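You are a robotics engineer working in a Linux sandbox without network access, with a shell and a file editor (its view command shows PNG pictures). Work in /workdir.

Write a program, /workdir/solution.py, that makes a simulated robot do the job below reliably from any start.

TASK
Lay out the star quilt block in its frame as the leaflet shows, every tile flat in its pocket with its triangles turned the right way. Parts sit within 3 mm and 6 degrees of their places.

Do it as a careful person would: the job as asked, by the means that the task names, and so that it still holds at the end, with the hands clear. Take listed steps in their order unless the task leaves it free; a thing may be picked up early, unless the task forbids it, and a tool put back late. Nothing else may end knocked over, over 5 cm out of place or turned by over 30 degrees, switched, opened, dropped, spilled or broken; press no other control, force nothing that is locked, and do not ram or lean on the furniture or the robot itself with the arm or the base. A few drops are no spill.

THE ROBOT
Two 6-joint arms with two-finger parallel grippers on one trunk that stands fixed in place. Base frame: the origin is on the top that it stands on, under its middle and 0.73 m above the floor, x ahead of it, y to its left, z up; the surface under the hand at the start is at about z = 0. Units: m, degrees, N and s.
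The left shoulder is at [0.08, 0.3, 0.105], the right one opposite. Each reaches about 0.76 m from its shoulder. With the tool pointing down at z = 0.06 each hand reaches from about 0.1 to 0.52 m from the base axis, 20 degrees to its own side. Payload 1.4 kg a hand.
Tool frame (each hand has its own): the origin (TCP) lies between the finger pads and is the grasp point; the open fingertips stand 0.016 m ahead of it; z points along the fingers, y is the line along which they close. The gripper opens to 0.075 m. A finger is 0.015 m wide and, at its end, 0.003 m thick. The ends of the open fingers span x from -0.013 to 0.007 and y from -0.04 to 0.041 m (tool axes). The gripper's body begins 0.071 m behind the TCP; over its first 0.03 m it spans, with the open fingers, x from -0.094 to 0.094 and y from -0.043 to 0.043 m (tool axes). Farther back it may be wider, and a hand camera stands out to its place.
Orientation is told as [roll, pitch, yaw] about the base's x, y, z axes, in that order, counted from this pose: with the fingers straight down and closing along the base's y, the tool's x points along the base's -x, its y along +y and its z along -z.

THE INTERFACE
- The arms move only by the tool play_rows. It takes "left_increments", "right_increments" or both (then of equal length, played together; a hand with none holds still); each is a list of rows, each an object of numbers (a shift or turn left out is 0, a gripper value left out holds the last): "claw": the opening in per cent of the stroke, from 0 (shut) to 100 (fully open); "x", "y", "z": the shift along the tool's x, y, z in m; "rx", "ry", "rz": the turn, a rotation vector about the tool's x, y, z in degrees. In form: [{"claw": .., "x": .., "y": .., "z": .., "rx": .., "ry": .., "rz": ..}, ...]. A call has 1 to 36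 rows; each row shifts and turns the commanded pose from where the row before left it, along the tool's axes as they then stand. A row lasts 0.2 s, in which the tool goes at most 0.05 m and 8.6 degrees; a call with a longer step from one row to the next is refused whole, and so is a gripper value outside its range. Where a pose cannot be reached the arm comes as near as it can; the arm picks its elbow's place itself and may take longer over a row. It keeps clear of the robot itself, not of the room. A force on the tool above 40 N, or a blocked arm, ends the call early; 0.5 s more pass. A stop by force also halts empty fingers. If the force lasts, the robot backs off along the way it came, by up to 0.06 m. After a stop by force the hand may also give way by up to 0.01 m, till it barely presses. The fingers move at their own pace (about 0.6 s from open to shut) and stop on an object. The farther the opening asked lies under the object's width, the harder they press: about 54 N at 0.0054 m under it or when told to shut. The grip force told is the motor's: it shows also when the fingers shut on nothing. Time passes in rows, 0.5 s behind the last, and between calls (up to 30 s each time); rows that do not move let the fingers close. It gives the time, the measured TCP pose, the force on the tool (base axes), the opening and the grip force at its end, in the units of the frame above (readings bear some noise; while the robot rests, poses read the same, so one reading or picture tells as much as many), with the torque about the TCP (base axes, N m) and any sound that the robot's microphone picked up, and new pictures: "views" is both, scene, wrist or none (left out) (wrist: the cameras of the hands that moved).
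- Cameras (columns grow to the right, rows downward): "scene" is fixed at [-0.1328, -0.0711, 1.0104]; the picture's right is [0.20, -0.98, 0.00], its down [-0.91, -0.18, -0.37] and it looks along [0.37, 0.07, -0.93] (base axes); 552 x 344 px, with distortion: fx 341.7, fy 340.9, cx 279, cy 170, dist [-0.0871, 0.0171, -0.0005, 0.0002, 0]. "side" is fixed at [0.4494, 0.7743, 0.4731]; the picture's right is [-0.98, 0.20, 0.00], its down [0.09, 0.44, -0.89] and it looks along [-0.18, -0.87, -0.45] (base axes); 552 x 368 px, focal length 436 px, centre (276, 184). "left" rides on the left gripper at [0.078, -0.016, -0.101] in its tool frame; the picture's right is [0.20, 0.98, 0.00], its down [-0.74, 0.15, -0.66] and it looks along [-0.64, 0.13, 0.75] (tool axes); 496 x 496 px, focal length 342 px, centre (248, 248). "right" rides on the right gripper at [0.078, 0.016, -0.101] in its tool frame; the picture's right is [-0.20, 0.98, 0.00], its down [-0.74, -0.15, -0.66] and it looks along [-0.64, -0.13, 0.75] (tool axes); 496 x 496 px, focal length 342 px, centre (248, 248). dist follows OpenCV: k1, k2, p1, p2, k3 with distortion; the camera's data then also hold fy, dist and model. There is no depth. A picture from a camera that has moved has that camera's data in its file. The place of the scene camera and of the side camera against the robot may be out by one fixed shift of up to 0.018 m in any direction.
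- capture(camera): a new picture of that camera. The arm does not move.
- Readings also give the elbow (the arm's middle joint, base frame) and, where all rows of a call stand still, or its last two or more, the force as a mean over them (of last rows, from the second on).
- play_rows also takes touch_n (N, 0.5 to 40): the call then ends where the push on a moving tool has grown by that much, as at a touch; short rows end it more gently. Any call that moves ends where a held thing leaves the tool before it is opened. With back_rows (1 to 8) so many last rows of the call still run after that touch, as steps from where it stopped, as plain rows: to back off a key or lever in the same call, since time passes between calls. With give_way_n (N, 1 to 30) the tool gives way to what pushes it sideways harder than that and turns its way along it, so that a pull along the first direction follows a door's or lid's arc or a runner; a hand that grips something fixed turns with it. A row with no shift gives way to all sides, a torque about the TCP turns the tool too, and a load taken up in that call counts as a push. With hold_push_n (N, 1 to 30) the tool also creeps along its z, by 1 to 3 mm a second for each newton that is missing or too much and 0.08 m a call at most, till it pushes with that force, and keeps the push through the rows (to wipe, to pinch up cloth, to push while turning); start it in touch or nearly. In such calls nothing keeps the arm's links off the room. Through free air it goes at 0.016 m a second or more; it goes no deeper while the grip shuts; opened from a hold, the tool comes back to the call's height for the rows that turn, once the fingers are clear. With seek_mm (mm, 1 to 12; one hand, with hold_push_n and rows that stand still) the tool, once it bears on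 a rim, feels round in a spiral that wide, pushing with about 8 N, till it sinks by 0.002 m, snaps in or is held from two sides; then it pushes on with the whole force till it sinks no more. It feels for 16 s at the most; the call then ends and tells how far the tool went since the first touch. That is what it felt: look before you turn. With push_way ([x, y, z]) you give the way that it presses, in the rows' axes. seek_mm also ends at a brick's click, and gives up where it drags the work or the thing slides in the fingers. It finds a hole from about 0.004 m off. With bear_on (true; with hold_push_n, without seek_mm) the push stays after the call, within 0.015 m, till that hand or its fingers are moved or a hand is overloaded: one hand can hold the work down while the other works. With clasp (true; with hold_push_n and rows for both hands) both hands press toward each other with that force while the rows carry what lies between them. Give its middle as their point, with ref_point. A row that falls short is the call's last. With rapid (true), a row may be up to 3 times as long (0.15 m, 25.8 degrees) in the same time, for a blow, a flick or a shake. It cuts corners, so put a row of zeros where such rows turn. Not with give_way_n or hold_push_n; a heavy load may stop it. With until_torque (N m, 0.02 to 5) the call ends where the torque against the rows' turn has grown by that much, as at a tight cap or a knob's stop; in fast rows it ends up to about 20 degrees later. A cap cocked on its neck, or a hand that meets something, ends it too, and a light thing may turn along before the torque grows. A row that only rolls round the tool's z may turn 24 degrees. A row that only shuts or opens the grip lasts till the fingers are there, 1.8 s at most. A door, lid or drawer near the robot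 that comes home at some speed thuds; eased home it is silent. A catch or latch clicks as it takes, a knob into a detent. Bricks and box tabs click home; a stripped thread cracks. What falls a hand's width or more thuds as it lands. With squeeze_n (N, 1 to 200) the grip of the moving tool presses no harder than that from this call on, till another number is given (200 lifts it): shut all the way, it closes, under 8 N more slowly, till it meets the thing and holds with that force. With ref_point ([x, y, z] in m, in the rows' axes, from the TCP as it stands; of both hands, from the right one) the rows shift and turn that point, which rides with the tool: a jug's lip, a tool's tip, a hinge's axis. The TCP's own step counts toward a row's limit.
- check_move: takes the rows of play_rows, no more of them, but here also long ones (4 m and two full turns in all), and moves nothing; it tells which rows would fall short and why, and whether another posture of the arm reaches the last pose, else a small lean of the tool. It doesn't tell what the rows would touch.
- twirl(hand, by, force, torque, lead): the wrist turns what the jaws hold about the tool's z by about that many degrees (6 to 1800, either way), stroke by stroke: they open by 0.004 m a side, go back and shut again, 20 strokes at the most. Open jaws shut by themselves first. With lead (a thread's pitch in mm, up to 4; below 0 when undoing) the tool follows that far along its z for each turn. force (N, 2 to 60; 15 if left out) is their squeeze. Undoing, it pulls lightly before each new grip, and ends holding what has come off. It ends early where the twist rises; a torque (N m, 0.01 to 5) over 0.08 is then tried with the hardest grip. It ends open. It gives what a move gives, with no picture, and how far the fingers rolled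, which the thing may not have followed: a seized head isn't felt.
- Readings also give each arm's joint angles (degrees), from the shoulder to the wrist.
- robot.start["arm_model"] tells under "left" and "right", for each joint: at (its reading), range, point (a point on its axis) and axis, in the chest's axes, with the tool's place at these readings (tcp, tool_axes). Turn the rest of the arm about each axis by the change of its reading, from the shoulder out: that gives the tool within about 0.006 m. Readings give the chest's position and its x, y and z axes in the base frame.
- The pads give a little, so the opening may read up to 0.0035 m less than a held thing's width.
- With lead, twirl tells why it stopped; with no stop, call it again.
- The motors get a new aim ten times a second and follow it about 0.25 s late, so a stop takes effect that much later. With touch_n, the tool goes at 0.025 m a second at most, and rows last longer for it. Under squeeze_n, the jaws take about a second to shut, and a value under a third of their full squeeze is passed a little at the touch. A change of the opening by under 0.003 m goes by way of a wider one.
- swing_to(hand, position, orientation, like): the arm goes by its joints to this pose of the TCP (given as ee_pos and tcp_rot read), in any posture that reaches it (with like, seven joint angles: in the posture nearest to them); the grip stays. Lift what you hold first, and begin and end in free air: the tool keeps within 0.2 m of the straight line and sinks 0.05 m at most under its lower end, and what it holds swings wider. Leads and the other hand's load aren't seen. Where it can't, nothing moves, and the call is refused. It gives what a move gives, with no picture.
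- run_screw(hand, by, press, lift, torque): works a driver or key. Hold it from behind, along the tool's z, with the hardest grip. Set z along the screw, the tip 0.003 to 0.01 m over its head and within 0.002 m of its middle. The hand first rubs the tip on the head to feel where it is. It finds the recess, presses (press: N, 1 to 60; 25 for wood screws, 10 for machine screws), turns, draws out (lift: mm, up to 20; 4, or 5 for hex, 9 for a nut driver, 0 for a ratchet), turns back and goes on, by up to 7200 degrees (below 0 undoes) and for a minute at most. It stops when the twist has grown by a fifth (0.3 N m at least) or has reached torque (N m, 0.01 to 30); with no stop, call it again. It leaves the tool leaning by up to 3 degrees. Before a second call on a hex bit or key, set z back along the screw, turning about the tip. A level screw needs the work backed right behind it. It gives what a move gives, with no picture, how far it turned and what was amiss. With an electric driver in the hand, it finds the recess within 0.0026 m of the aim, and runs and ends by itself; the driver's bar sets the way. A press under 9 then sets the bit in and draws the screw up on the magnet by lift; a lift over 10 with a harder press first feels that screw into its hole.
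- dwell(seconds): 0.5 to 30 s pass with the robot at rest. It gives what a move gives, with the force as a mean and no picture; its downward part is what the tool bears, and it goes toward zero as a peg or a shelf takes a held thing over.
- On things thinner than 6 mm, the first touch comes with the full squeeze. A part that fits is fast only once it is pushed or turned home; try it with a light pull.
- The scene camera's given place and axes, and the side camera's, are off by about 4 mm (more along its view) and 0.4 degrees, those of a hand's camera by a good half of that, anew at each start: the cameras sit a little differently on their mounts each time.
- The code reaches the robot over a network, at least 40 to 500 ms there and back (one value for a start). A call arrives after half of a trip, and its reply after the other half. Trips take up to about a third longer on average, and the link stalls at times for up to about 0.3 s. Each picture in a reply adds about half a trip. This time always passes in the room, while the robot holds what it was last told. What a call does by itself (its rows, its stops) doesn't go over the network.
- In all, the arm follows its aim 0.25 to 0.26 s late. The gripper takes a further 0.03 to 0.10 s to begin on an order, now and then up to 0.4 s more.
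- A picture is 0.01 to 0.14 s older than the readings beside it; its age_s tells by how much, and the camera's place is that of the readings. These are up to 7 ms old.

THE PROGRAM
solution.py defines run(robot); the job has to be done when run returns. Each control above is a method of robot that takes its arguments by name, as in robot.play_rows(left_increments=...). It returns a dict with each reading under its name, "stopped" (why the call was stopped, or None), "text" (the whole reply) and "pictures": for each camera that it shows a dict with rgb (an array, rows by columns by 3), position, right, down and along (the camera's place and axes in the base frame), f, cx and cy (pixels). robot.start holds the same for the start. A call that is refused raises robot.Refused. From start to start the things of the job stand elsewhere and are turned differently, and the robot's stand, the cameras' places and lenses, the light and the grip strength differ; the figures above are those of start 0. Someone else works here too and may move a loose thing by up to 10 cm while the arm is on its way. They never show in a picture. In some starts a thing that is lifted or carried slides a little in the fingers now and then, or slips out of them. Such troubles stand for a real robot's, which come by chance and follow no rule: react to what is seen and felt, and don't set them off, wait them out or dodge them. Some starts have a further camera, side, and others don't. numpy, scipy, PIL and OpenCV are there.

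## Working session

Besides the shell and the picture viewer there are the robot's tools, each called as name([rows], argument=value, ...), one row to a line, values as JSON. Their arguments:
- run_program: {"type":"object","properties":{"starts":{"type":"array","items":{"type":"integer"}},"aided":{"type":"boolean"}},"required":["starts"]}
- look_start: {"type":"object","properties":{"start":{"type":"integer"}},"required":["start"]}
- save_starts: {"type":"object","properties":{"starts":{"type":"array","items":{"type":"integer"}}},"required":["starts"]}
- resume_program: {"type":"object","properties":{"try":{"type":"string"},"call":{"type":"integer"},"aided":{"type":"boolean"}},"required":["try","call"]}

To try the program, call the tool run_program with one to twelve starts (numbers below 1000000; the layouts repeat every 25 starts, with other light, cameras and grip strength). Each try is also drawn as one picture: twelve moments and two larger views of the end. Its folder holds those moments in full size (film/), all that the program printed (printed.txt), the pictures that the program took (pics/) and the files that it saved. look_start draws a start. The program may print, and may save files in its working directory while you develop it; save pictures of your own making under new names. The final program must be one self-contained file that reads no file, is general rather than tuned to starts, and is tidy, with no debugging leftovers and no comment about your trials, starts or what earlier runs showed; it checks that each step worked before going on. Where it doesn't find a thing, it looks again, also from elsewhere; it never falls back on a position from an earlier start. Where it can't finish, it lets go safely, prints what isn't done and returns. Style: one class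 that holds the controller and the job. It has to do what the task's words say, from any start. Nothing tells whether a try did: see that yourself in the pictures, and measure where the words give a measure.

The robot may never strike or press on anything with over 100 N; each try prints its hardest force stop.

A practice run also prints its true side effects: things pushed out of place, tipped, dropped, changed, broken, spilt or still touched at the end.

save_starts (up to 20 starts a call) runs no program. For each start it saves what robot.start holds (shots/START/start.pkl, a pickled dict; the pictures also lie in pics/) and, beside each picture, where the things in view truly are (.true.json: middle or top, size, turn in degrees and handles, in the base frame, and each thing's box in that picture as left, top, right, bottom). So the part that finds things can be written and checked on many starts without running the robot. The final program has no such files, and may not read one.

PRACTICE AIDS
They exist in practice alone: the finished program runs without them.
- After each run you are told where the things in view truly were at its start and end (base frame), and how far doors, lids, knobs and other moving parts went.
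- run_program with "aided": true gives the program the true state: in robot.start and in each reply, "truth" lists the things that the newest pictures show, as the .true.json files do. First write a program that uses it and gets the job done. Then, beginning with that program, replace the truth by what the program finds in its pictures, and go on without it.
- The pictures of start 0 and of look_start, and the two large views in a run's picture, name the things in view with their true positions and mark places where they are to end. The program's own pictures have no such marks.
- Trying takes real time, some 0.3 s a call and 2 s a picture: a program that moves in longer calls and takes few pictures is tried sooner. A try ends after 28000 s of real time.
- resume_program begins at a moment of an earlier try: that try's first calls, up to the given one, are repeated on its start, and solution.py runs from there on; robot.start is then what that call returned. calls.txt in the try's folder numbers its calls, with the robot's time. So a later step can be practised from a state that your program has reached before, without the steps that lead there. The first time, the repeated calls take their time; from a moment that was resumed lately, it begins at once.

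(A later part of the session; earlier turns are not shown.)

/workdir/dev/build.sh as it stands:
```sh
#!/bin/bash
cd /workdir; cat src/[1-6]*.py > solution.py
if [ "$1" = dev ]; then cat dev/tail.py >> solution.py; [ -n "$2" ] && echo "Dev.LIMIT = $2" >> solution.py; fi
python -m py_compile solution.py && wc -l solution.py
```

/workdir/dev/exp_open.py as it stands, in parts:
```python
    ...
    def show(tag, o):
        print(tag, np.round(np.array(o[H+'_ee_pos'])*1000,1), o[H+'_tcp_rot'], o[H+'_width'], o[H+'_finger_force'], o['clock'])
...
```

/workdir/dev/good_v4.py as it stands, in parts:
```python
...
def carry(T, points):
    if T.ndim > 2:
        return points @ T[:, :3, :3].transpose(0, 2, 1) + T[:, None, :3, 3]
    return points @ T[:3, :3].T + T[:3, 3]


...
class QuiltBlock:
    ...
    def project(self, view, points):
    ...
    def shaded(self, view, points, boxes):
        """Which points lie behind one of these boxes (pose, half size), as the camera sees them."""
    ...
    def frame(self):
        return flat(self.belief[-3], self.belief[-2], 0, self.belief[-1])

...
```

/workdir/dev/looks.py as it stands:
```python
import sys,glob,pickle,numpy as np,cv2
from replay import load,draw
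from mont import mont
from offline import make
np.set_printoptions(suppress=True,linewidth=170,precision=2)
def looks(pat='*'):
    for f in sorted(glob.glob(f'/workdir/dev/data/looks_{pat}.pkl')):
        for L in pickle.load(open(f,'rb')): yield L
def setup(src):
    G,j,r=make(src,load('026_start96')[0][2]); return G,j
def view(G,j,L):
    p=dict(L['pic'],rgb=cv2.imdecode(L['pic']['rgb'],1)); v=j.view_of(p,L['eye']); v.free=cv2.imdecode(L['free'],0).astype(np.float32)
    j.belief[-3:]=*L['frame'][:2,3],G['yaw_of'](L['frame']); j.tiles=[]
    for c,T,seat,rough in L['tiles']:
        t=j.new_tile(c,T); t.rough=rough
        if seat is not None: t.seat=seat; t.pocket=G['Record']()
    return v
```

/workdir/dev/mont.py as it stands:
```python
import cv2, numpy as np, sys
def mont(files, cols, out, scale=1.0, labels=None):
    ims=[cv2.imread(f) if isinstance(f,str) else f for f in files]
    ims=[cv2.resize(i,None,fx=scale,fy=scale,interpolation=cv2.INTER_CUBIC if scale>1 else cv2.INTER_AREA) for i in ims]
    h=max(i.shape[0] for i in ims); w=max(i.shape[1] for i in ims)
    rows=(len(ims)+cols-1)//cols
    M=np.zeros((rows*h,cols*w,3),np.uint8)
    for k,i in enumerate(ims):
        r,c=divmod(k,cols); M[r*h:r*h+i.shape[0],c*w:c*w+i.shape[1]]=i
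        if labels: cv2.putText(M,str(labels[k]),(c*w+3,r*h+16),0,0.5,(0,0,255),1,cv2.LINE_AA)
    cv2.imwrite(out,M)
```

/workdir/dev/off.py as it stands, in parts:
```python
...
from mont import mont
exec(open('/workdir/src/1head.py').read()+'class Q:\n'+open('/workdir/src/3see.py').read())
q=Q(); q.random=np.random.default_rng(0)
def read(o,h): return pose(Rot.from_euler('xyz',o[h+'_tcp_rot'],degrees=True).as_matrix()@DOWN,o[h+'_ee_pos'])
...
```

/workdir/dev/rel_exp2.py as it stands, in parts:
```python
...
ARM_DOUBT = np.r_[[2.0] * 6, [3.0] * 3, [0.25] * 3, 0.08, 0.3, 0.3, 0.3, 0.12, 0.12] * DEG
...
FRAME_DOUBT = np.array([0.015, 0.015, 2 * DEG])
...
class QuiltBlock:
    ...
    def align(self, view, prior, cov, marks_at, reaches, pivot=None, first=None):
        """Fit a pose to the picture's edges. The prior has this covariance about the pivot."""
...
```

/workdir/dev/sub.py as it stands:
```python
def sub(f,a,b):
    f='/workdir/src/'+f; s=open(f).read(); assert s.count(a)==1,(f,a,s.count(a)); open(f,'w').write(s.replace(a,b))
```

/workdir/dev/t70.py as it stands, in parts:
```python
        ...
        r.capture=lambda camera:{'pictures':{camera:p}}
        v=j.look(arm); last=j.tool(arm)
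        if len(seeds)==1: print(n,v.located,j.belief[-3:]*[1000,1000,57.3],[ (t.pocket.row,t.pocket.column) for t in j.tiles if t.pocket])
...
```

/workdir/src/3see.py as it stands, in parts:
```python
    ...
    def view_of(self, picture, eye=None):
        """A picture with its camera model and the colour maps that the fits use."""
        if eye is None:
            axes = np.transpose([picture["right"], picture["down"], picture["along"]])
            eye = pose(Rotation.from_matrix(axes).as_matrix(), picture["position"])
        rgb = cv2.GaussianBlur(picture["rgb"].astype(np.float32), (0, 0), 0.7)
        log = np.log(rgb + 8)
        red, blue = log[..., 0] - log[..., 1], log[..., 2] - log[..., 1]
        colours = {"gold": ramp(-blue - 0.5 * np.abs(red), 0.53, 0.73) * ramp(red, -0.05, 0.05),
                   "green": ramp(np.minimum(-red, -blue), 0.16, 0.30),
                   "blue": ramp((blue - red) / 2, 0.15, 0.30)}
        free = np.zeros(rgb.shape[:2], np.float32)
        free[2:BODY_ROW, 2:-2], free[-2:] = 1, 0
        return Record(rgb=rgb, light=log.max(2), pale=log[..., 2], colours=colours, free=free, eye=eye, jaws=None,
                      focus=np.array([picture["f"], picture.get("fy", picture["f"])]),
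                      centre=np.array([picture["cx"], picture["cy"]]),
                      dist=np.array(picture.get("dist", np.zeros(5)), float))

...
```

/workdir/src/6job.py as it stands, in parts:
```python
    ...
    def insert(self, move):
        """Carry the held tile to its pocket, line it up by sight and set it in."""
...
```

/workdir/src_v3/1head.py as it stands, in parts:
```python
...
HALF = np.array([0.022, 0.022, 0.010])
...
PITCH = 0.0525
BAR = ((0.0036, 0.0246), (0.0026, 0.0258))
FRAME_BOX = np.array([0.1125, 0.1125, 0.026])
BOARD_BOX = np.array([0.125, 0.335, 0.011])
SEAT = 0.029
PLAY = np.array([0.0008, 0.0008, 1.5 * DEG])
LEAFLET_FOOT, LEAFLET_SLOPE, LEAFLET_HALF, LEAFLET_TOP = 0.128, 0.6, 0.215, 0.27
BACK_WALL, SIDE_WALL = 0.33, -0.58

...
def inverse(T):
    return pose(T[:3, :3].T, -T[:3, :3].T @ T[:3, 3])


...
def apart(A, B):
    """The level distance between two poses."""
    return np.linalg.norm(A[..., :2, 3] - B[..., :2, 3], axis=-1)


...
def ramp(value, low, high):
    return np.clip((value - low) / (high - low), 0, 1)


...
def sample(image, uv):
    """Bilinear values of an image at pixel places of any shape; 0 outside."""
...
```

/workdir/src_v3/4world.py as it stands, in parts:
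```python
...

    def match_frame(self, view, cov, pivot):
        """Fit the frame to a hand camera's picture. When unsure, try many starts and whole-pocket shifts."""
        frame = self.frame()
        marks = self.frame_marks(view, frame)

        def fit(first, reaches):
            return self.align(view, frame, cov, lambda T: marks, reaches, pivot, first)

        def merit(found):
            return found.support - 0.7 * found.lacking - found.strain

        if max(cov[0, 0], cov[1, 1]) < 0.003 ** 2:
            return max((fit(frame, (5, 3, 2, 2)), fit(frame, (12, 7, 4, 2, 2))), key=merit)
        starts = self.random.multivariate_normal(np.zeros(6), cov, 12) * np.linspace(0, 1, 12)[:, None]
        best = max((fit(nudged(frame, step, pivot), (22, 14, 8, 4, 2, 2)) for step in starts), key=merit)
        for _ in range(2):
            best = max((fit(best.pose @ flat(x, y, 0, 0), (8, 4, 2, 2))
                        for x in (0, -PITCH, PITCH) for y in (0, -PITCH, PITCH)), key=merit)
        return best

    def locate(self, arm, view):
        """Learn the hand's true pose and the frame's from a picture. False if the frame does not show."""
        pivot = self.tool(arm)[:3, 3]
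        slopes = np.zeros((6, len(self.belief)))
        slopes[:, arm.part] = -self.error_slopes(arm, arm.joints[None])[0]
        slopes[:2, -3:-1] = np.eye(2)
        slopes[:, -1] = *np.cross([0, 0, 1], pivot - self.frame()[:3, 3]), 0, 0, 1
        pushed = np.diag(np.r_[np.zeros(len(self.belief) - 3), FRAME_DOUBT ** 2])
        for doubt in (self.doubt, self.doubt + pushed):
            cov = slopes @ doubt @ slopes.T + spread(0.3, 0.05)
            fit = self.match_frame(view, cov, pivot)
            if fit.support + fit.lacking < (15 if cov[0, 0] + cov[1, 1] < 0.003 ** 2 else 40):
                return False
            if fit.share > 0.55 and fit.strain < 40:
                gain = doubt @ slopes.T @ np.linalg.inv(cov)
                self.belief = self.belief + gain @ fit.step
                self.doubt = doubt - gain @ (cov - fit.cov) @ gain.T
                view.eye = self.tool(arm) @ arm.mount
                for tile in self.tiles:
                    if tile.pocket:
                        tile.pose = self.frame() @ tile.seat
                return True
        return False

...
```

```bash
cd /workdir/dev && cat > t72.py <<'EOF'
from looks import *
G,j=setup('/workdir/dev/good_v4.py'); P=G['PITCH']; carry=G['carry']
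run=np.add.outer(np.arange(4)-1.5,[-0.25,0,0.25]).ravel()*P
def lines(ms): return np.array([p for m in ms for r in run for p in ((m,r,0.0258),(r,m,0.0258))])
pts=lines((-P,0,P,-0.107,0.107)); wood=np.abs(pts[:,:2]).max(1)>2*P
rows=[]
for n,L in enumerate(looks()):
    if not L['located']: continue
    v=view(G,j,L); log=np.log(v.rgb+8); brown=G['ramp'](log[...,0]-log[...,2],0.25,0.4).astype(np.float32)
    boxes=[(t.pose,G['HALF']) for t in j.tiles if G['apart'](t.pose,j.frame())<0.2]
    res=[]
    for x in (0,-P,P):
        for y in (0,-P,P):
            w=carry(j.frame()@G['flat'](x,y,0,0),pts); uv=j.project(v,w); ok=(G['sample'](v.free,uv)>0.99)&~j.shaded(v,w,boxes)
            res.append((np.abs(G['sample'](brown,uv)-wood)[ok].sum(),ok.sum()))
    res=np.array(res); rows.append((L['run'],L['call'],L['hand'],L['looks'],L['sup'],sum(s is not None for _,_,s,_ in L['tiles']),res))
pickle.dump(rows,open('data/t72.pkl','wb'))
w0=np.array([r[-1][0,0] for r in rows]); alt=np.array([r[-1][1:,0].min() for r in rows])
print(len(rows),'true wrong pct',np.percentile(w0,[50,90,99,99.9,100]),'margin',np.percentile(alt-w0,[0,0.1,1,10,50]))
for i in np.argsort(alt-w0)[:25]: print(rows[i][:4],'sup %.0f'%rows[i][4],'placed',rows[i][5],'true',rows[i][-1][0],'alts',rows[i][-1][1:,0])
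print('first looks')
for r in sorted([r for r in rows if r[3]==1],key=lambda r:r[-1][1:,0].min()-r[-1][0,0])[:20]: print(r[:4],'sup %.0f'%r[4],'true',r[-1][0],'alts',r[-1][1:,0])
EOF
python t72.py
```

```text
3554 true wrong pct [ 0.    0.1   2.    6.   22.93] margin [-22.93  -2.15  -0.35   0.     3.  ]
('026_start96', 27, 'left', 3) sup 89 placed 0 true [22.93 53.  ] alts [21.93 40.68 26.93 23.93 40.32  0.    6.   14.37]
('026_start96', 21, 'left', 1) sup 204 placed 0 true [17.77 71.  ] alts [19.69 40.73 16.49 23.49 32.42  0.79  8.23 26.79]
('026_start96', 24, 'left', 2) sup 72 placed 0 true [ 5.87 28.  ] alts [ 9.   23.02  7.12  6.8  19.13  0.   10.   13.14]
('023_start77', 363, 'left', 11) sup 14 placed 11 true [ 2.31 12.  ] alts [ 0.   18.4   4.25  0.   16.82  7.    2.   16.76]
('020_start64', 676, 'right', 94) sup 171 placed 16 true [ 2.25 18.  ] alts [11.63 14.12  0.23  5.6   6.76 13.6  20.37 22.91]
('020_start64', 664, 'right', 90) sup 197 placed 16 true [ 1.96 17.  ] alts [11.04  0.11 14.38 23.57  7.98  6.96 12.72  3.11]
('020_start64', 673, 'right', 93) sup 215 placed 16 true [ 1.81 14.  ] alts [ 4.12  9.52  0.    0.31  6.71  7.39  9.37 17.37]
('018_start56', 543, 'right', 86) sup 264 placed 16 true [ 1.62 27.  ] alts [ 4.62 15.55  0.    1.   10.93 14.28 15.66 26.03]
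('023_start77', 534, 'right', 63) sup 180 placed 16 true [ 1.48 23.  ] alts [ 1.48  9.28  0.    0.    5.17 14.04  9.72 16.26]
('018_start54', 366, 'left', 5) sup 30 placed 11 true [ 1.59 17.  ] alts [ 3.   15.69  5.    6.   14.08  0.21  2.   14.31]
('023_start77', 357, 'left', 10) sup 16 placed 11 true [ 2.38 12.  ] alts [ 1.   18.42  6.51  1.   18.17  8.53  2.94 19.32]
('018_start59', 489, 'left', 28) sup 49 placed 13 true [1.28 5.  ] alts [ 2.49  6.28  0.    2.49  2.    7.67  5.81 18.53]
('023_start78', 135, 'left', 12) sup 17 placed 3 true [1.28 9.  ] alts [ 1.    8.92  4.28  0.    7.55  8.14  3.   18.12]
('018_start54', 555, 'right', 81) sup 69 placed 15 true [ 1.12 11.  ] alts [ 8.91  1.12  0.    6.1   0.    5.15 14.75  2.  ]
('018_start50', 768, 'right', 55) sup 195 placed 16 true [ 1.06 11.  ] alts [11.05  4.89  0.    7.    2.84  9.98 18.98 12.75]
('018_start60', 317, 'right', 51) sup 49 placed 8 true [ 2. 21.] alts [ 4.    9.29  3.    1.    2.33 18.09 13.58 21.15]
('018_start59', 621, 'right', 78) sup 138 placed 16 true [ 0.97 11.  ] alts [ 4.38  9.24  0.    0.9   2.37  9.85 11.25 19.13]
('018_start55', 1192, 'right', 174) sup 68 placed 15 true [ 0.84 16.  ] alts [0.84 0.   8.92 9.92 8.92 0.   0.   0.  ]
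('018_start53', 61, 'right', 5) sup 47 placed 1 true [ 3.53 23.  ] alts [11.79  7.    6.13 13.76  8.    2.71 10.97  6.  ]
('020_start66', 592, 'right', 57) sup 175 placed 11 true [ 1.52 28.  ] alts [14.77  6.15  0.75  8.14  3.75 19.68 33.97 23.31]
('023_start84', 466, 'left', 21) sup 34 placed 14 true [ 0.68 16.  ] alts [ 1.   14.49  3.32  1.   18.11  5.72  0.   17.15]
('020_start67', 490, 'left', 19) sup 133 placed 13 true [0.67 5.  ] alts [ 0.    7.05 11.47  8.08 16.47  3.99  4.    4.47]
('020_start67', 576, 'left', 22) sup 92 placed 15 true [ 0.55 25.  ] alts [ 0.   18.41  9.52  8.64 31.06  2.    1.   13.93]
('018_start55', 1188, 'right', 173) sup 81 placed 15 true [ 0.52 16.  ] alts [ 0.52  0.   11.75 13.81 11.75  0.    0.    0.  ]
('020_start66', 658, 'right', 67) sup 142 placed 12 true [ 0.83 30.  ] alts [16.83  7.04  0.31 12.27  4.54 16.84 29.58 14.05]
first looks
('026_start96', 21, 'left', 1) sup 204 true [17.77 71.  ] alts [19.69 40.73 16.49 23.49 32.42  0.79  8.23 26.79]
('020_start68', 21, 'left', 1) sup 116 true [ 0. 36.] alts [ 8.   17.33  3.    8.   16.48 11.21  9.   21.22]
('018_start54', 20, 'left', 1) sup 121 true [ 2.03 44.  ] alts [11.03 12.03  9.64 10.83 28.64  6.   12.   13.61]
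('016_start54', 20, 'left', 1) sup 128 true [ 2. 45.] alts [11.   12.    9.6  10.94 28.6   6.   12.   13.62]
('023_start82', 21, 'left', 1) sup 108 true [ 0. 36.] alts [ 9.   19.16  4.   10.   25.96  9.69 11.   22.26]
('016_start57', 20, 'left', 1) sup 107 true [ 0.04 33.  ] alts [ 8.01 17.34  4.04  8.01 25.34  8.83  9.01 20.33]
('018_start57', 20, 'left', 1) sup 105 true [ 0.09 33.  ] alts [ 8.07 17.46  5.09  8.07 26.38  8.76  9.   20.38]
('020_start64', 21, 'left', 1) sup 85 true [ 0.02 28.  ] alts [ 8.01 17.19  5.02  9.01 24.12  6.01  9.   19.02]
('023_start74', 21, 'left', 1) sup 180 true [ 0. 73.] alts [ 6.   30.98 20.07 17.91 45.01 15.   15.   32.99]
('023_start76', 21, 'left', 1) sup 146 true [ 0. 44.] alts [ 8.   18.78  6.    9.   25.66 13.33 11.   21.74]
('018_start51', 20, 'left', 1) sup 149 true [ 0. 48.] alts [ 9.   17.9   6.89 10.89 26.79 10.86 12.   21.42]
('016_start51', 20, 'left', 1) sup 154 true [ 0. 47.] alts [ 9.   17.97  7.   11.   26.97 10.78 12.   21.35]
('016_start55', 20, 'left', 1) sup 121 true [ 0. 49.] alts [ 7.   18.99  9.   13.   25.09 11.    9.   24.9 ]
('018_start55', 20, 'left', 1) sup 122 true [ 0. 50.] alts [ 7.   19.05  9.   13.   26.3  12.   11.   25.91]
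('023_start79', 21, 'left', 1) sup 133 true [ 0. 41.] alts [ 8.   15.84  7.76 10.76 24.76  9.11 11.   22.28]
('020_start71', 21, 'left', 1) sup 194 true [ 0. 74.] alts [ 8.   27.45 18.95 18.95 40.68 17.81 13.   33.07]
('018_start61', 20, 'left', 1) sup 178 true [ 0.01 75.  ] alts [25.24  9.98 25.38 47.37 32.36 16.01 26.02 18.  ]
('016_start56', 20, 'left', 1) sup 196 true [ 0. 71.] alts [10.   35.   12.78 21.22 39.03 19.   18.   41.93]
('018_start56', 20, 'left', 1) sup 190 true [ 0. 64.] alts [12.   28.76 17.99 24.05 37.68 10.39 14.   32.29]
('016_start61', 9, 'right', 1) sup 223 true [ 0. 80.] alts [23.85 11.   13.   29.42 21.   15.   32.78 20.  ]
```

```bash
cd /workdir/dev && cat sub.py && python - <<'EOF'
from sub import sub
sub('/workdir/src/1head.py','''FRAME_BOX = np.array([0.1125, 0.1125, 0.026])
''','''FRAME_BOX = np.array([0.1125, 0.1125, 0.026])
# Spots along the white bars and the wooden rim, at which their colours are tried.
FRAME_SPOTS = np.array([(*(line, run)[::order], BAR[1][1]) for line in (-0.107, -PITCH, 0, PITCH, 0.107)
                        for run in np.arange(-7, 8) * PITCH / 4 if round(4 * run / PITCH) % 4 for order in (1, -1)])
ON_RIM = np.abs(FRAME_SPOTS).max(1) > 2 * PITCH
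''')
sub('/workdir/src/3see.py','''        return Record(rgb=rgb, light=log.max(2), pale=log[..., 2], colours=colours, free=free, eye=eye, jaws=None,
                      focus=np.array([picture["f"], picture.get("fy", picture["f"])]),''','''        return Record(rgb=rgb, light=log.max(2), pale=log[..., 2], wood=ramp(red - blue, 0.25, 0.4), colours=colours,
                      free=free, eye=eye, jaws=None, focus=np.array([picture["f"], picture.get("fy", picture["f"])]),''')
sub('/workdir/src/4world.py','''    def match_frame(self, view, cov, pivot):''','''    def off_colour(self, view, frame):
        """How many spots belie this pose of the frame by their colour. Its edges alone repeat pocket by pocket."""
        points, along = carry(frame, FRAME_SPOTS), frame @ inverse(self.frame())
        uv = self.project(view, points)
        boxes = [(along @ tile.pose, HALF) for tile in self.tiles if apart(tile.pose, self.frame()) < 0.2]
        clear = (sample(view.free, uv) > 0.99) & ~self.shaded(view, points, boxes)
        return np.abs(sample(view.wood, uv) - ON_RIM)[clear].sum()

    def match_frame(self, view, cov, pivot):''')
sub('/workdir/src/4world.py','''            return found.support - 0.7 * found.lacking - found.strain
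''','''            return found.support - 0.7 * found.lacking - found.strain - 8 * self.off_colour(view, found.pose)
''')
EOF
cat ../src/[1-6]*.py > new.py
python - <<'EOF'
import sys; sys.path.insert(0,'/workdir/dev')
G={}; exec(open('/workdir/dev/new.py').read(),G)
print(G['FRAME_SPOTS'].shape,G['ON_RIM'].sum(),sorted(set(G['FRAME_SPOTS'][:,0].round(4))))
EOF
python t70.py new.py
```

```text
def sub(f,a,b):
    f='/workdir/src/'+f; s=open(f).read(); assert s.count(a)==1,(f,a,s.count(a)); open(f,'w').write(s.replace(a,b))
     fit sd [19.4 18.6 11.5] sup 246/0.98 strain 1 [-2.8  4.6 -0.3  1.2 -1.7  0.5]
009_right True [ 296.  -200.4    0.1] []
     fit sd [1.8 1.3 1.2] sup 225/0.99 strain 1 [ 0.9  0.3 -0.5  0.2 -0.1  0.1]
013_right True [ 295.4 -202.     0.5] []
     fit sd [1.9 1.3 2.5] sup 237/0.98 strain 1 [ 1.1  0.6  0.5  0.2 -0.2 -0.1]
016_right True [ 294.9 -202.1    0.5] []
     fit sd [15.7 14.1 20.5] sup 197/0.89 strain 9 [-34.   15.4   7.7   2.7   0.8  -3.6]
023_left True [ 291.1 -196.1    1.7] []
     fit sd [1.1 1.4 1.4] sup 37/0.42 strain 9 [-2.6  2.1 -0.3 -0.1  0.9 -0.1]
     fit sd [15.6 15.1  1.4] sup 70/0.86 strain 5 [-2.4 -5.9 -0.3 -0.3  0.8 -0.3]
028_left True [ 288.  -202.     1.6] []
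     fit sd [0.9 1.  0.9] sup 89/0.76 strain 22 [ 3.6  0.8 -1.5  0.2 -0.1  0.3]
032_left True [ 289.8 -204.4    1.3] []
     fit sd [5.3 4.  5.3] sup 0/0.00 strain 0 [ 0.  0. -0.  0.  0.  0.]
039_right False [ 289.8 -204.4    1.3] []
     fit sd [4.9 4.  4.1] sup 0/0.00 strain 0 [ 0.  0. -0.  0.  0.  0.]
043_right False [ 289.8 -204.4    1.3] []
     fit sd [4.9 4.1 4.1] sup 0/0.00 strain 0 [ 0.  0. -0.  0.  0.  0.]
045_right False [ 289.8 -204.4    1.3] []
     fit sd [2.9 1.8 2.5] sup 131/0.98 strain 16 [-1.5  6.9 -1.3 -0.1  0.1  0.2]
056_right True [ 299.4 -199.8    1.1] []
     fit sd [1.7 0.7 1.2] sup 111/0.92 strain 3 [-0.1  1.  -0.  -0.  -0.   0.1]
060_right True [ 299.8 -199.5    0.9] []
     fit sd [1.2 0.4 0.9] sup 106/0.96 strain 0 [-0.2  0.1 -0.2 -0.1  0.  -0. ]
063_right True [ 299.8 -199.5    0.9] []
     fit sd [1.7 0.5 1.4] sup 144/0.95 strain 0 [ 0.4  0.   0.  -0.  -0.   0. ]
071_right True [ 299.8 -199.5    0.9] []
     fit sd [1.6 1.  1.5] sup 62/0.98 strain 15 [-2.4 -3.1  0.7 -0.3  0.  -0.1]
075_right True [ 294.7 -202.1   -0.2] []
     fit sd [0.6 0.7 0.6] sup 96/0.91 strain 5 [ 0.3 -0.6  0.5 -0.2 -0.   0.3]
078_right True [ 294.2 -202.4   -0.3] []
     fit sd [1.8 1.2 2.2] sup 0/0.00 strain 0 [-0.  0. -0.  0.  0.  0.]
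082_right False [ 294.2 -202.4   -0.3] []
     fit sd [2.1 1.4 2.2] sup 0/0.00 strain 0 [-0.  0. -0.  0.  0. -0.]
084_right False [ 294.2 -202.4   -0.3] []
     fit sd [2.1 0.9 2.9] sup 144/0.97 strain 2 [ 1.2  1.2  0.2  0.1 -0.1  0. ]
093_right True [ 294.  -203.    -0.3] []
     fit sd [1.6 0.8 1.3] sup 121/0.93 strain 1 [ 0.1  0.6  0.5  0.  -0.  -0. ]
098_right True [ 294.  -203.3   -0.3] []
seed 0 [ 294.  -203.3   -0.3]Traceback (most recent call last):
  File "<stdin>", line 2, in <module>
  File "/workdir/dev/sub.py", line 2, in sub
    f='/workdir/src/'+f; s=open(f).read(); assert s.count(a)==1,(f,a,s.count(a)); open(f,'w').write(s.replace(a,b))
                           ~~~~^^^
FileNotFoundError: [Errno 2] No such file or directory: '/workdir/src//workdir/src/1head.py'
Traceback (most recent call last):
  File "<stdin>", line 3, in <module>
KeyError: 'FRAME_SPOTS'
```

```bash
cd /workdir/dev && python - <<'EOF'
from sub import sub
sub('1head.py','''FRAME_BOX = np.array([0.1125, 0.1125, 0.026])
''','''FRAME_BOX = np.array([0.1125, 0.1125, 0.026])
# Spots along the white bars and the wooden rim, at which their colours are tried.
FRAME_SPOTS = np.array([(*(line, (pocket + share) * PITCH)[::order], BAR[1][1])
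                        for line in (-0.107, -PITCH, 0, PITCH, 0.107) for order in (1, -1)
                        for pocket in range(-2, 2) for share in (0.25, 0.5, 0.75)])
ON_RIM = np.abs(FRAME_SPOTS).max(1) > 2 * PITCH
''')
sub('3see.py','''        return Record(rgb=rgb, light=log.max(2), pale=log[..., 2], colours=colours, free=free, eye=eye, jaws=None,
                      focus=np.array([picture["f"], picture.get("fy", picture["f"])]),''','''        return Record(rgb=rgb, light=log.max(2), pale=log[..., 2], wood=ramp(red - blue, 0.25, 0.4), colours=colours,
                      free=free, eye=eye, jaws=None, focus=np.array([picture["f"], picture.get("fy", picture["f"])]),''')
sub('4world.py','''    def match_frame(self, view, cov, pivot):''','''    def off_colour(self, view, frame):
        """How many spots belie this pose of the frame by their colour. Its edges alone repeat pocket by pocket."""
        points, along = carry(frame, FRAME_SPOTS), frame @ inverse(self.frame())
        uv = self.project(view, points)
        boxes = [(along @ tile.pose, HALF) for tile in self.tiles if apart(tile.pose, self.frame()) < 0.2]
        clear = (sample(view.free, uv) > 0.99) & ~self.shaded(view, points, boxes)
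        return np.abs(sample(view.wood, uv) - ON_RIM)[clear].sum()

    def match_frame(self, view, cov, pivot):''')
sub('4world.py','''            return found.support - 0.7 * found.lacking - found.strain
''','''            return found.support - 0.7 * found.lacking - found.strain - 8 * self.off_colour(view, found.pose)
''')
EOF
cat ../src/[1-6]*.py > new.py
python - <<'EOF'
import sys; sys.path.insert(0,'/workdir/dev')
G={}; exec(open('/workdir/dev/new.py').read(),G)
print(G['FRAME_SPOTS'].shape,G['ON_RIM'].sum(),sorted(set(G['FRAME_SPOTS'][:,0].round(4).tolist())))
EOF
python t70.py new.py
```

```text
(120, 3) 48 [-0.107, -0.0919, -0.0788, -0.0656, -0.0525, -0.0394, -0.0262, -0.0131, 0.0, 0.0131, 0.0262, 0.0394, 0.0525, 0.0656, 0.0788, 0.0919, 0.107]
     fit sd [19.4 18.6 11.5] sup 246/0.98 strain 1 [-2.8  4.6 -0.3  1.2 -1.7  0.5]
009_right True [ 296.  -200.4    0.1] []
     fit sd [1.8 1.3 1.2] sup 225/0.99 strain 1 [ 0.9  0.3 -0.5  0.2 -0.1  0.1]
013_right True [ 295.4 -202.     0.5] []
     fit sd [1.9 1.3 2.5] sup 237/0.98 strain 1 [ 1.1  0.6  0.5  0.2 -0.2 -0.1]
016_right True [ 294.9 -202.1    0.5] []
     fit sd [15.7 14.1 20.5] sup 179/0.96 strain 8 [19.6 10.5  3.9  2.3  0.8 -3.7]
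023_left True [ 300.5 -210.3   -1.8] []
     fit sd [1.1 1.2 1.4] sup 75/1.00 strain 4 [-1.5 -0.9 -0.6  0.1  0.1 -0.2]
028_left True [ 300.5 -211.2   -1.8] []
     fit sd [0.8 0.9 1. ] sup 90/1.00 strain 7 [ 2.1  0.2  0.1 -0.  -0.2  0.1]
032_left True [ 301.1 -212.2   -2.1] []
     fit sd [4.9 3.9 5.2] sup 0/0.00 strain 0 [0. 0. 0. 0. 0. 0.]
039_right False [ 301.1 -212.2   -2.1] []
     fit sd [4.4 3.9 4.1] sup 0/0.00 strain 0 [0. 0. 0. 0. 0. 0.]
043_right False [ 301.1 -212.2   -2.1] []
     fit sd [4.5 3.9 4.1] sup 0/0.00 strain 0 [0. 0. 0. 0. 0. 0.]
045_right False [ 301.1 -212.2   -2.1] []
     fit sd [2.5 1.5 2.5] sup 131/0.98 strain 2 [-1.9 -0.9 -1.  -0.2  0.1 -0. ]
056_right True [ 299.8 -212.    -2.3] []
     fit sd [1.7 0.7 1.2] sup 112/0.93 strain 1 [-0.3  0.2 -0.2 -0.1 -0.  -0. ]
060_right True [ 300.  -211.7   -2.3] []
     fit sd [1.2 0.4 0.9] sup 106/0.96 strain 0 [-0.3 -0.1 -0.1 -0.   0.  -0. ]
063_right True [ 300.1 -211.6   -2.3] []
     fit sd [1.7 0.5 1.4] sup 142/0.93 strain 0 [ 0.1 -0.2 -0.4 -0.   0.  -0. ]
071_right True [ 300.1 -211.6   -2.3] []
     fit sd [1.6 0.9 1.5] sup 63/0.98 strain 13 [-2.1 -1.9 -0.4 -0.3  0.1 -0.1]
075_right True [ 297.7 -211.1   -2.4] []
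     fit sd [0.6 0.6 0.6] sup 99/0.96 strain 4 [ 0.3 -0.6  0.5 -0.2 -0.   0.2]
078_right True [ 297.4 -211.1   -2.4] []
     fit sd [1.8 1.1 2.2] sup 0/0.00 strain 0 [-0. -0. -0.  0.  0. -0.]
082_right False [ 297.4 -211.1   -2.4] []
     fit sd [2.1 1.3 2.2] sup 0/0.00 strain 0 [-0.  0. -0.  0.  0.  0.]
084_right False [ 297.4 -211.1   -2.4] []
     fit sd [2.  0.9 2.9] sup 148/0.99 strain 1 [ 0.7  0.9  0.8  0.1 -0.1 -0. ]
093_right True [ 297.4 -211.1   -2.3] []
     fit sd [1.6 0.8 1.3] sup 124/0.94 strain 1 [-0.   0.5  0.5  0.  -0.  -0. ]
098_right True [ 297.5 -211.2   -2.2] []
seed 0 [ 297.5 -211.2   -2.2]
```

```bash
cd /workdir/dev && cat > t73.py <<'EOF'
from looks import *
G,j=setup('/workdir/dev/new.py'); P=G['PITCH']
rows=[];last=None
for n,L in enumerate(looks()):
    if last is not None and last['run']==L['run'] and L['looks']>3:
        d=np.linalg.norm(L['frame'][:2,3]-last['frame'][:2,3])
        if d>0.005: print('frame jump',L['run'],L['call'],L['hand'],'%.1f'%(d*1000),'sup %.0f/%.2f'%(L['sup'],L['share']))
    last=L
    if not L['located']:
        if L['sup']>40: print('   not located',L['run'],L['call'],'sup %.0f/%.2f'%(L['sup'],L['share']))
        continue
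    v=view(G,j,L)
    res=np.array([j.off_colour(v,j.frame()@G['flat'](x,y,0,0)) for x in (0,-P,P) for y in (0,-P,P)])
    rows.append((L['run'],L['call'],L['hand'],L['looks'],L['sup'],sum(s is not None for _,_,s,_ in L['tiles']),res))
pickle.dump(rows,open('data/t73.pkl','wb'))
rows=[r for r in rows if not r[0].startswith('026')]
w0=np.array([r[-1][0] for r in rows]); alt=np.array([r[-1][1:].min() for r in rows]); placed=np.array([r[5] for r in rows]); sup=np.array([r[4] for r in rows])
print(len(rows),'true wrong pct',np.percentile(w0,[50,90,99,99.9,100]),'margin',np.percentile(alt-w0,[0,0.1,1,10,50]))
for i in np.argsort(-w0)[:8]: print(rows[i])
m=(placed==0)&(sup>90); print('no tile placed, good view',m.sum(),np.percentile(alt[m],[0,1,10,25,50]))
A=np.array([r[-1][1:] for r in rows]); print('share of shifts caught at 5:',(A[m]>5).mean(0),' at 6:',(A[m]>6).mean(0))
EOF
python t73.py
```

```text
frame jump 016_start52 31 right 6.6 sup 37/0.76
frame jump 016_start56 42 right 5.3 sup 131/0.98
frame jump 016_start61 31 right 9.4 sup 97/0.96
frame jump 018_start52 31 right 9.7 sup 46/0.90
frame jump 018_start56 44 right 6.0 sup 129/0.98
frame jump 018_start61 31 right 10.3 sup 82/0.91
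frame jump 020_start72 113 left 6.4 sup 164/0.91
frame jump 023_start77 59 right 6.1 sup 70/0.96
frame jump 023_start84 61 right 5.3 sup 81/0.92
3530 true wrong pct [0.   0.1  2.   4.01 6.25] margin [-2.31 -1.55 -0.19  0.    4.  ]
('020_start63', 225, 'left', 9, np.float64(189.4), 3, array([ 6.25, 15.7 , 30.38,  9.56, 15.13, 28.63, 28.  , 30.1 , 44.96], dtype=float32))
('020_start63', 222, 'left', 8, np.float64(183.3), 3, array([ 6.16, 14.56, 29.01,  9.59, 15.41, 27.46, 28.59, 29.61, 44.5 ], dtype=float32))
('020_start63', 228, 'left', 10, np.float64(55.0), 3, array([ 5.26,  6.  ,  9.59,  7.4 ,  6.  ,  8.43, 17.02, 12.9 , 23.32], dtype=float32))
('018_start53', 59, 'right', 4, np.float64(158.20000000000002), 1, array([ 4.47, 26.05, 11.78, 13.11, 25.29, 14.  , 16.97, 36.02, 18.12], dtype=float32))
('020_start69', 256, 'left', 25, np.float64(136.9), 4, array([ 3.6 , 20.78, 26.89, 13.5 , 23.35, 23.92, 23.11, 27.25, 35.43], dtype=float32))
('018_start53', 61, 'right', 5, np.float64(47.0), 1, array([ 3.53, 14.79,  7.  ,  6.13, 14.76,  8.  ,  2.71, 13.97,  6.  ], dtype=float32))
('020_start69', 500, 'left', 60, np.float64(135.3), 9, array([ 3.29, 12.8 , 18.12, 10.92, 10.82, 18.54, 10.73,  6.01, 20.1 ], dtype=float32))
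('018_start60', 475, 'right', 73, np.float64(105.70000000000002), 12, array([ 3.08, 13.2 ,  6.12, 11.  , 17.16,  7.  ,  3.72, 15.05,  9.81], dtype=float32))
no tile placed, good view 397 [ 1.  3.  4.  6. 11.]
share of shifts caught at 5: [0.91 0.94 0.91 1.   1.   0.99 1.   1.  ]  at 6: [0.87 0.93 0.87 0.99 0.98 0.98 1.   1.  ]
```

```bash
cd /workdir/dev && python - <<'EOF'
from sub import sub
sub('4world.py','''        def fit(first, reaches):
            return self.align(view, frame, cov, lambda T: marks, reaches, pivot, first)

        def merit(found):
            return found.support - 0.7 * found.lacking - found.strain - 8 * self.off_colour(view, found.pose)
''','''        def fit(first, reaches):
            found = self.align(view, frame, cov, lambda T: marks, reaches, pivot, first)
            found.off_colour = self.off_colour(view, found.pose)
            return found

        def merit(found):
            return found.support - 0.7 * found.lacking - found.strain - 8 * found.off_colour
''')
sub('4world.py','''        """Learn the hand's true pose and the frame's from a picture. False if the frame does not show."""''',
'''        """Learn the hand's true pose and the frame's from a picture. False if the frame does not show.
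        If it doesn't fit what was learnt so far, the frame may have been pushed or the arm misjudged."""''')
sub('4world.py','''        pushed = np.diag(np.r_[np.zeros(len(self.belief) - 3), FRAME_DOUBT ** 2])
        for doubt in (self.doubt, self.doubt + pushed):
''','''        fresh = np.zeros(len(self.belief))
        fresh[arm.part], fresh[-3:] = ARM_DOUBT ** 2, FRAME_DOUBT ** 2
        for doubt, off_colour in ((self.doubt, 5), (self.doubt + np.diag(fresh), np.inf)):
''')
sub('4world.py','''            if fit.share > 0.55 and fit.strain < 40:''','''            if fit.share > 0.55 and fit.strain < 40 and fit.off_colour < off_colour:''')
EOF
cat ../src/[1-6]*.py > new.py
sed -e "s/        v=j.look(arm); last/        j.off_colour=(lambda v,f:0) if k==23 else type(j).off_colour.__get__(j)\n        v=j.look(arm); last/" t70.py > t70b.py; python t70b.py new.py
```

```text
     fit sd [19.4 18.6 11.5] sup 246/0.98 strain 1 [-2.8  4.6 -0.3  1.2 -1.7  0.5]
009_right True [ 296.  -200.4    0.1] []
     fit sd [1.8 1.3 1.2] sup 225/0.99 strain 1 [ 0.9  0.3 -0.5  0.2 -0.1  0.1]
013_right True [ 295.4 -202.     0.5] []
     fit sd [1.9 1.3 2.5] sup 237/0.98 strain 1 [ 1.1  0.6  0.5  0.2 -0.2 -0.1]
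016_right True [ 294.9 -202.1    0.5] []
     fit sd [15.7 14.1 20.5] sup 197/0.89 strain 9 [-34.   15.4   7.7   2.7   0.8  -3.6]
023_left True [ 291.1 -196.1    1.7] []
     fit sd [1.1 1.4 1.4] sup 37/0.42 strain 9 [-2.6  2.1 -0.3 -0.1  0.9 -0.1]
     fit sd [21.8 20.  21.8] sup 75/1.00 strain 7 [51.  -4.7 -3.8 -0.5  0.  -0.3]
028_left True [ 321.2 -202.8   -0.2] []
     fit sd [1.1 2.3 1.2] sup 90/1.00 strain 7 [ 2.7 -1.   0.2  0.1 -0.1  0.2]
032_left True [ 319.7 -208.     0.4] []
     fit sd [13.7  7.3  5.3] sup 0/0.00 strain 0 [ 0.  0. -0.  0.  0.  0.]
039_right False [ 319.7 -208.     0.4] []
     fit sd [13.4  7.   4.1] sup 0/0.00 strain 0 [ 0.  0. -0.  0.  0.  0.]
043_right False [ 319.7 -208.     0.4] []
     fit sd [13.4  7.1  4.1] sup 0/0.00 strain 0 [ 0.  0. -0.  0.  0.  0.]
045_right False [ 319.7 -208.     0.4] []
     fit sd [9.6 6.1 2.5] sup 130/0.98 strain 37 [-30.2  11.8  -1.2  -0.1   0.1   1.4]
056_right True [ 296.9 -199.6    0.1] []
     fit sd [1.8 0.8 1.2] sup 111/0.92 strain 4 [-0.4  1.5 -0.3 -0.  -0.   0.1]
060_right True [ 296.  -197.9    0.4] []
     fit sd [1.2 0.5 0.9] sup 106/0.96 strain 0 [-0.3  0.1 -0.2 -0.   0.  -0. ]
063_right True [ 295.8 -197.7    0.4] []
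     fit sd [1.8 0.5 1.4] sup 143/0.94 strain 0 [ 0.  -0.  -0.4 -0.   0.   0. ]
071_right True [ 296.  -197.6    0.5] []
     fit sd [1.7 1.3 1.6] sup 65/1.00 strain 7 [-1.3 -2.6  0.1 -0.2  0.1  0. ]
075_right True [ 290.2 -198.9    0.2] []
     fit sd [0.6 0.7 0.6] sup 99/0.95 strain 4 [ 0.6 -0.3  0.4 -0.2 -0.   0.3]
078_right True [ 290.  -199.1    0.2] []
     fit sd [1.8 1.3 2.2] sup 0/0.00 strain 0 [-0.  0. -0.  0.  0.  0.]
082_right False [ 290.  -199.1    0.2] []
     fit sd [2.1 1.4 2.2] sup 0/0.00 strain 0 [ 0. -0.  0. -0. -0.  0.]
084_right False [ 290.  -199.1    0.2] []
     fit sd [2.2 1.  2.9] sup 146/0.96 strain 1 [ 0.1  0.4  0.7  0.  -0.   0. ]
093_right True [ 289.9 -199.2    0.2] []
     fit sd [1.6 0.8 1.3] sup 123/0.92 strain 1 [-0.2  0.3  0.5 -0.   0.  -0. ]
098_right True [ 289.9 -199.3    0.3] []
seed 0 [ 289.9 -199.3    0.3]
```

```bash
cd /workdir/dev && cat > t74.py <<'EOF'
from looks import *
G,j=setup(sys.argv[1]); rng=np.random.default_rng(1)
n=bad=none=0
for L in looks():
    if not(L['located'] and L['looks']==1) or L['run'][:3] in('026','016'): continue
    v=view(G,j,L); true=v.eye.copy(); pivot=G['carry'](true,np.array([0,-0.017,0.126]))
    cov=G['spread']([17,17,15],2.5)
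    for k in range(6):
        e=rng.multivariate_normal(np.zeros(6),cov)*1.3
        v.eye=G['nudged'](true,e,pivot); f=j.match_frame(v,cov,pivot)
        rel=G['inverse'](G['inverse'](true)@j.frame())@G['inverse'](v.eye)@f.pose
        ok=f.share>0.55 and f.strain<40 and f.support+f.lacking>=40; n+=1
        if not ok: none+=1; print('none',L['run'],L['hand'],e*np.r_[[1000]*3,[57]*3],'sup %.0f/%.2f strain %.0f'%(f.support,f.share,f.strain))
        elif np.linalg.norm(rel[:3,3])>0.008: bad+=1; print('BAD',L['run'],L['hand'],e*np.r_[[1000]*3,[57]*3],rel[:3,3]*1000,'sup %.0f/%.2f'%(f.support,f.share),getattr(f,'off_colour',''))
print(sys.argv[1],n,'wrong',bad,'refused',none)
EOF
export OMP_NUM_THREADS=1 OPENBLAS_NUM_THREADS=1; python t74.py good_v4.py > /tmp/o1 & python t74.py new.py > /tmp/o2; wait; tail -1 /tmp/o1; cat /tmp/o2
```

```text
good_v4.py 384 wrong 13 refused 9
BAD 018_start57 right [41.42 26.45 19.33  1.83  0.87 -4.03] [-52.8  -93.58   0.75] sup 58/0.64 14.0
none 018_start58 left [ 18.82 -20.21 -53.22  -2.28   3.09  -0.9 ] sup 27/0.43 strain 19
none 018_start58 right [-31.74 -39.27 -31.61  -2.36   0.1    3.59] sup 9/0.58 strain 16
none 018_start59 right [-10.52  22.48 -42.4   -4.63  -1.31  -1.83] sup 9/0.29 strain 30
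none 018_start60 left [16.8   4.49 32.34 -2.72  0.5  -2.71] sup 40/0.51 strain 49
none 018_start60 left [-48.86  -5.92 -41.95  -1.19  -0.23  -5.75] sup 8/0.42 strain 6
none 018_start61 right [ -2.24 -57.66 -34.64  -2.26   4.17  -0.44] sup 9/0.53 strain 7
none 020_start64 right [-53.58  -2.38 -56.65  -1.01  -1.59  -1.44] sup 6/0.25 strain 22
none 020_start64 left [  3.61  18.03 -41.15  -2.77  -4.    -3.2 ] sup 3/0.35 strain 1
none 020_start67 left [ 17.48  16.4  -38.02   5.61   0.59  -3.12] sup 11/0.31 strain 15
none 020_start69 left [  1.77  58.74 -37.02   1.5    6.22  -2.27] sup 30/0.45 strain 56
none 023_start76 right [30.16 25.23 51.06 -3.3  -5.03  2.68] sup 38/0.26 strain 17
none 023_start83 right [-19.17  19.58 -35.58  -8.89  -8.69   1.48] sup 11/0.46 strain 16
none 023_start84 left [-24.5   -2.79 -33.02   2.69   2.41  -1.64] sup 17/0.75 strain 8
new.py 384 wrong 1 refused 13
```

```bash
cd /workdir/dev && python - <<'EOF'
from sub import sub
sub('3see.py','''pale=log[..., 2], wood=ramp(red - blue, 0.25, 0.4), colours=colours,
                      free=free, eye=eye, jaws=None, focus=np.array([picture["f"], picture.get("fy", picture["f"])]),''','''pale=log[..., 2], brown=red - blue, colours=colours, free=free,
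                      eye=eye, jaws=None, focus=np.array([picture["f"], picture.get("fy", picture["f"])]),''')
sub('4world.py','''        return np.abs(sample(view.wood, uv) - ON_RIM)[clear].sum()
''','''        brown = sample(view.brown, uv)
        return min(np.abs(ramp(brown - cast, 0.25, 0.4) - ON_RIM)[clear].sum() for cast in (-0.1, 0, 0.1))
''')
sub('4world.py','''(self.doubt + np.diag(fresh), np.inf)):''','''(self.doubt + np.diag(fresh), 12)):''')
EOF
cat ../src/[1-6]*.py > new.py
export OMP_NUM_THREADS=1 OPENBLAS_NUM_THREADS=1; python t73.py | grep -v "frame jump" & python t74.py new.py | grep -v none; wait; python t70.py new.py | sed -n 7,13p;  python t70b.py new.py | sed -n 7,22p
```

```text
3530 true wrong pct [0.   0.   1.   2.46 3.  ] margin [-2.   -0.79  0.    0.    3.85]
('018_start60', 475, 'right', 73, np.float64(105.70000000000002), 12, array([ 3.  , 10.09,  4.06, 11.  , 15.  ,  7.  ,  3.08, 13.  ,  9.47], dtype=float32))
('018_start52', 548, 'right', 82, np.float64(213.61072996087614), 10, array([ 3.  , 20.61, 15.78, 31.01, 34.34, 33.31, 20.56, 17.45, 15.07], dtype=float32))
('018_start53', 299, 'right', 21, np.float64(115.89999999999999), 9, array([ 3.  ,  9.  , 14.2 ,  9.9 , 13.66, 16.75,  6.  ,  8.  ,  9.2 ], dtype=float32))
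('018_start50', 444, 'left', 34, np.float64(235.41996446682217), 10, array([ 2.71, 23.59, 17.  , 22.5 , 14.33, 21.75, 19.66, 15.89, 23.87], dtype=float32))
('020_start65', 658, 'left', 40, np.float64(197.50000000000003), 12, array([ 2.23, 15.26,  7.79, 24.98, 27.87, 23.79,  8.98,  8.91,  9.88], dtype=float32))
('020_start64', 676, 'right', 94, np.float64(171.0), 16, array([ 2.  , 10.6 ,  8.6 ,  0.  ,  5.22,  2.12,  2.  , 12.41,  8.86], dtype=float32))
('016_start54', 20, 'left', 1, np.float64(128.0), 0, array([ 2.  , 11.  , 12.  ,  7.75, 10.3 , 26.6 ,  5.77, 11.77, 13.12], dtype=float32))
('020_start66', 579, 'right', 56, np.float64(226.69354337230024), 11, array([ 2.  , 12.  , 17.5 , 19.47, 15.  , 28.35, 20.8 , 13.68, 16.49], dtype=float32))
no tile placed, good view 397 [ 1.    3.    4.    5.8  10.29]
share of shifts caught at 5: [0.91 0.94 0.91 1.   0.99 0.98 1.   1.  ]  at 6: [0.87 0.91 0.87 0.98 0.98 0.96 1.   1.  ]
BAD 018_start57 right [41.42 26.45 19.33  1.83  0.87 -4.03] [-52.8  -93.58   0.75] sup 58/0.64 14.0
BAD 020_start71 right [-17.09 -33.95 -18.28  -1.01   0.5   -1.33] [  0.04 -61.71   0.19] sup 83/0.57 15.0
new.py 384 wrong 2 refused 13
     fit sd [15.7 14.1 20.5] sup 179/0.96 strain 8 [19.6 10.5  3.9  2.3  0.8 -3.7]
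023_left True [ 300.5 -210.3   -1.8] []
     fit sd [1.1 1.2 1.4] sup 75/1.00 strain 4 [-1.5 -0.9 -0.6  0.1  0.1 -0.2]
028_left True [ 300.5 -211.2   -1.8] []
     fit sd [0.8 0.9 1. ] sup 90/1.00 strain 7 [ 2.1  0.2  0.1 -0.  -0.2  0.1]
032_left True [ 301.1 -212.2   -2.1] []
     fit sd [4.9 3.9 5.2] sup 0/0.00 strain 0 [0. 0. 0. 0. 0. 0.]
     fit sd [15.7 14.1 20.5] sup 197/0.89 strain 9 [-34.   15.4   7.7   2.7   0.8  -3.6]
023_left True [ 291.1 -196.1    1.7] []
     fit sd [1.1 1.4 1.4] sup 37/0.42 strain 9 [-2.6  2.1 -0.3 -0.1  0.9 -0.1]
     fit sd [21.8 20.  21.8] sup 75/1.00 strain 7 [51.  -4.7 -3.8 -0.5  0.  -0.3]
028_left True [ 321.2 -202.8   -0.2] []
     fit sd [1.1 2.3 1.2] sup 90/1.00 strain 7 [ 2.7 -1.   0.2  0.1 -0.1  0.2]
032_left True [ 319.7 -208.     0.4] []
     fit sd [13.7  7.3  5.3] sup 0/0.00 strain 0 [ 0.  0. -0.  0.  0.  0.]
039_right False [ 319.7 -208.     0.4] []
     fit sd [13.4  7.   4.1] sup 0/0.00 strain 0 [ 0.  0. -0.  0.  0.  0.]
043_right False [ 319.7 -208.     0.4] []
     fit sd [13.4  7.1  4.1] sup 0/0.00 strain 0 [ 0.  0. -0.  0.  0.  0.]
045_right False [ 319.7 -208.     0.4] []
     fit sd [9.6 6.1 2.5] sup 130/0.98 strain 37 [-30.2  11.8  -1.2  -0.1   0.1   1.4]
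056_right True [ 296.9 -199.6    0.1] []
     fit sd [1.8 0.8 1.2] sup 111/0.92 strain 4 [-0.4  1.5 -0.3 -0.  -0.   0.1]
```

```bash
cd /workdir && dev/build.sh && cp solution.py dev/good_v5.py && diff dev/good_v4.py solution.py; awk 'length>120' solution.py; python -m pyflakes solution.py 2>/dev/null
```

```text
1546 solution.py
43a44,48
> # Spots along the white bars and the wooden rim, at which their colours are tried.
> FRAME_SPOTS = np.array([(*(line, (pocket + share) * PITCH)[::order], BAR[1][1])
>                         for line in (-0.107, -PITCH, 0, PITCH, 0.107) for order in (1, -1)
>                         for pocket in range(-2, 2) for share in (0.25, 0.5, 0.75)])
> ON_RIM = np.abs(FRAME_SPOTS).max(1) > 2 * PITCH
448,449c453,454
<         return Record(rgb=rgb, light=log.max(2), pale=log[..., 2], colours=colours, free=free, eye=eye, jaws=None,
<                       focus=np.array([picture["f"], picture.get("fy", picture["f"])]),
---
>         return Record(rgb=rgb, light=log.max(2), pale=log[..., 2], brown=red - blue, colours=colours, free=free,
>                       eye=eye, jaws=None, focus=np.array([picture["f"], picture.get("fy", picture["f"])]),
912a918,926
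>     def off_colour(self, view, frame):
>         """How many spots belie this pose of the frame by their colour. Its edges alone repeat pocket by pocket."""
>         points, along = carry(frame, FRAME_SPOTS), frame @ inverse(self.frame())
>         uv = self.project(view, points)
>         boxes = [(along @ tile.pose, HALF) for tile in self.tiles if apart(tile.pose, self.frame()) < 0.2]
>         clear = (sample(view.free, uv) > 0.99) & ~self.shaded(view, points, boxes)
>         brown = sample(view.brown, uv)
>         return min(np.abs(ramp(brown - cast, 0.25, 0.4) - ON_RIM)[clear].sum() for cast in (-0.1, 0, 0.1))
> 
919c933,935
<             return self.align(view, frame, cov, lambda T: marks, reaches, pivot, first)
---
>             found = self.align(view, frame, cov, lambda T: marks, reaches, pivot, first)
>             found.off_colour = self.off_colour(view, found.pose)
>             return found
922c938
<             return found.support - 0.7 * found.lacking - found.strain
---
>             return found.support - 0.7 * found.lacking - found.strain - 8 * found.off_colour
934c950,951
<         """Learn the hand's true pose and the frame's from a picture. False if the frame does not show."""
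---
>         """Learn the hand's true pose and the frame's from a picture. False if the frame does not show.
>         If it doesn't fit what was learnt so far, the frame may have been pushed or the arm misjudged."""
940,941c957,959
<         pushed = np.diag(np.r_[np.zeros(len(self.belief) - 3), FRAME_DOUBT ** 2])
<         for doubt in (self.doubt, self.doubt + pushed):
---
>         fresh = np.zeros(len(self.belief))
>         fresh[arm.part], fresh[-3:] = ARM_DOUBT ** 2, FRAME_DOUBT ** 2
>         for doubt, off_colour in ((self.doubt, 5), (self.doubt + np.diag(fresh), 12)):
946c964
<             if fit.share > 0.55 and fit.strain < 40:
---
>             if fit.share > 0.55 and fit.strain < 40 and fit.off_colour < off_colour:
```

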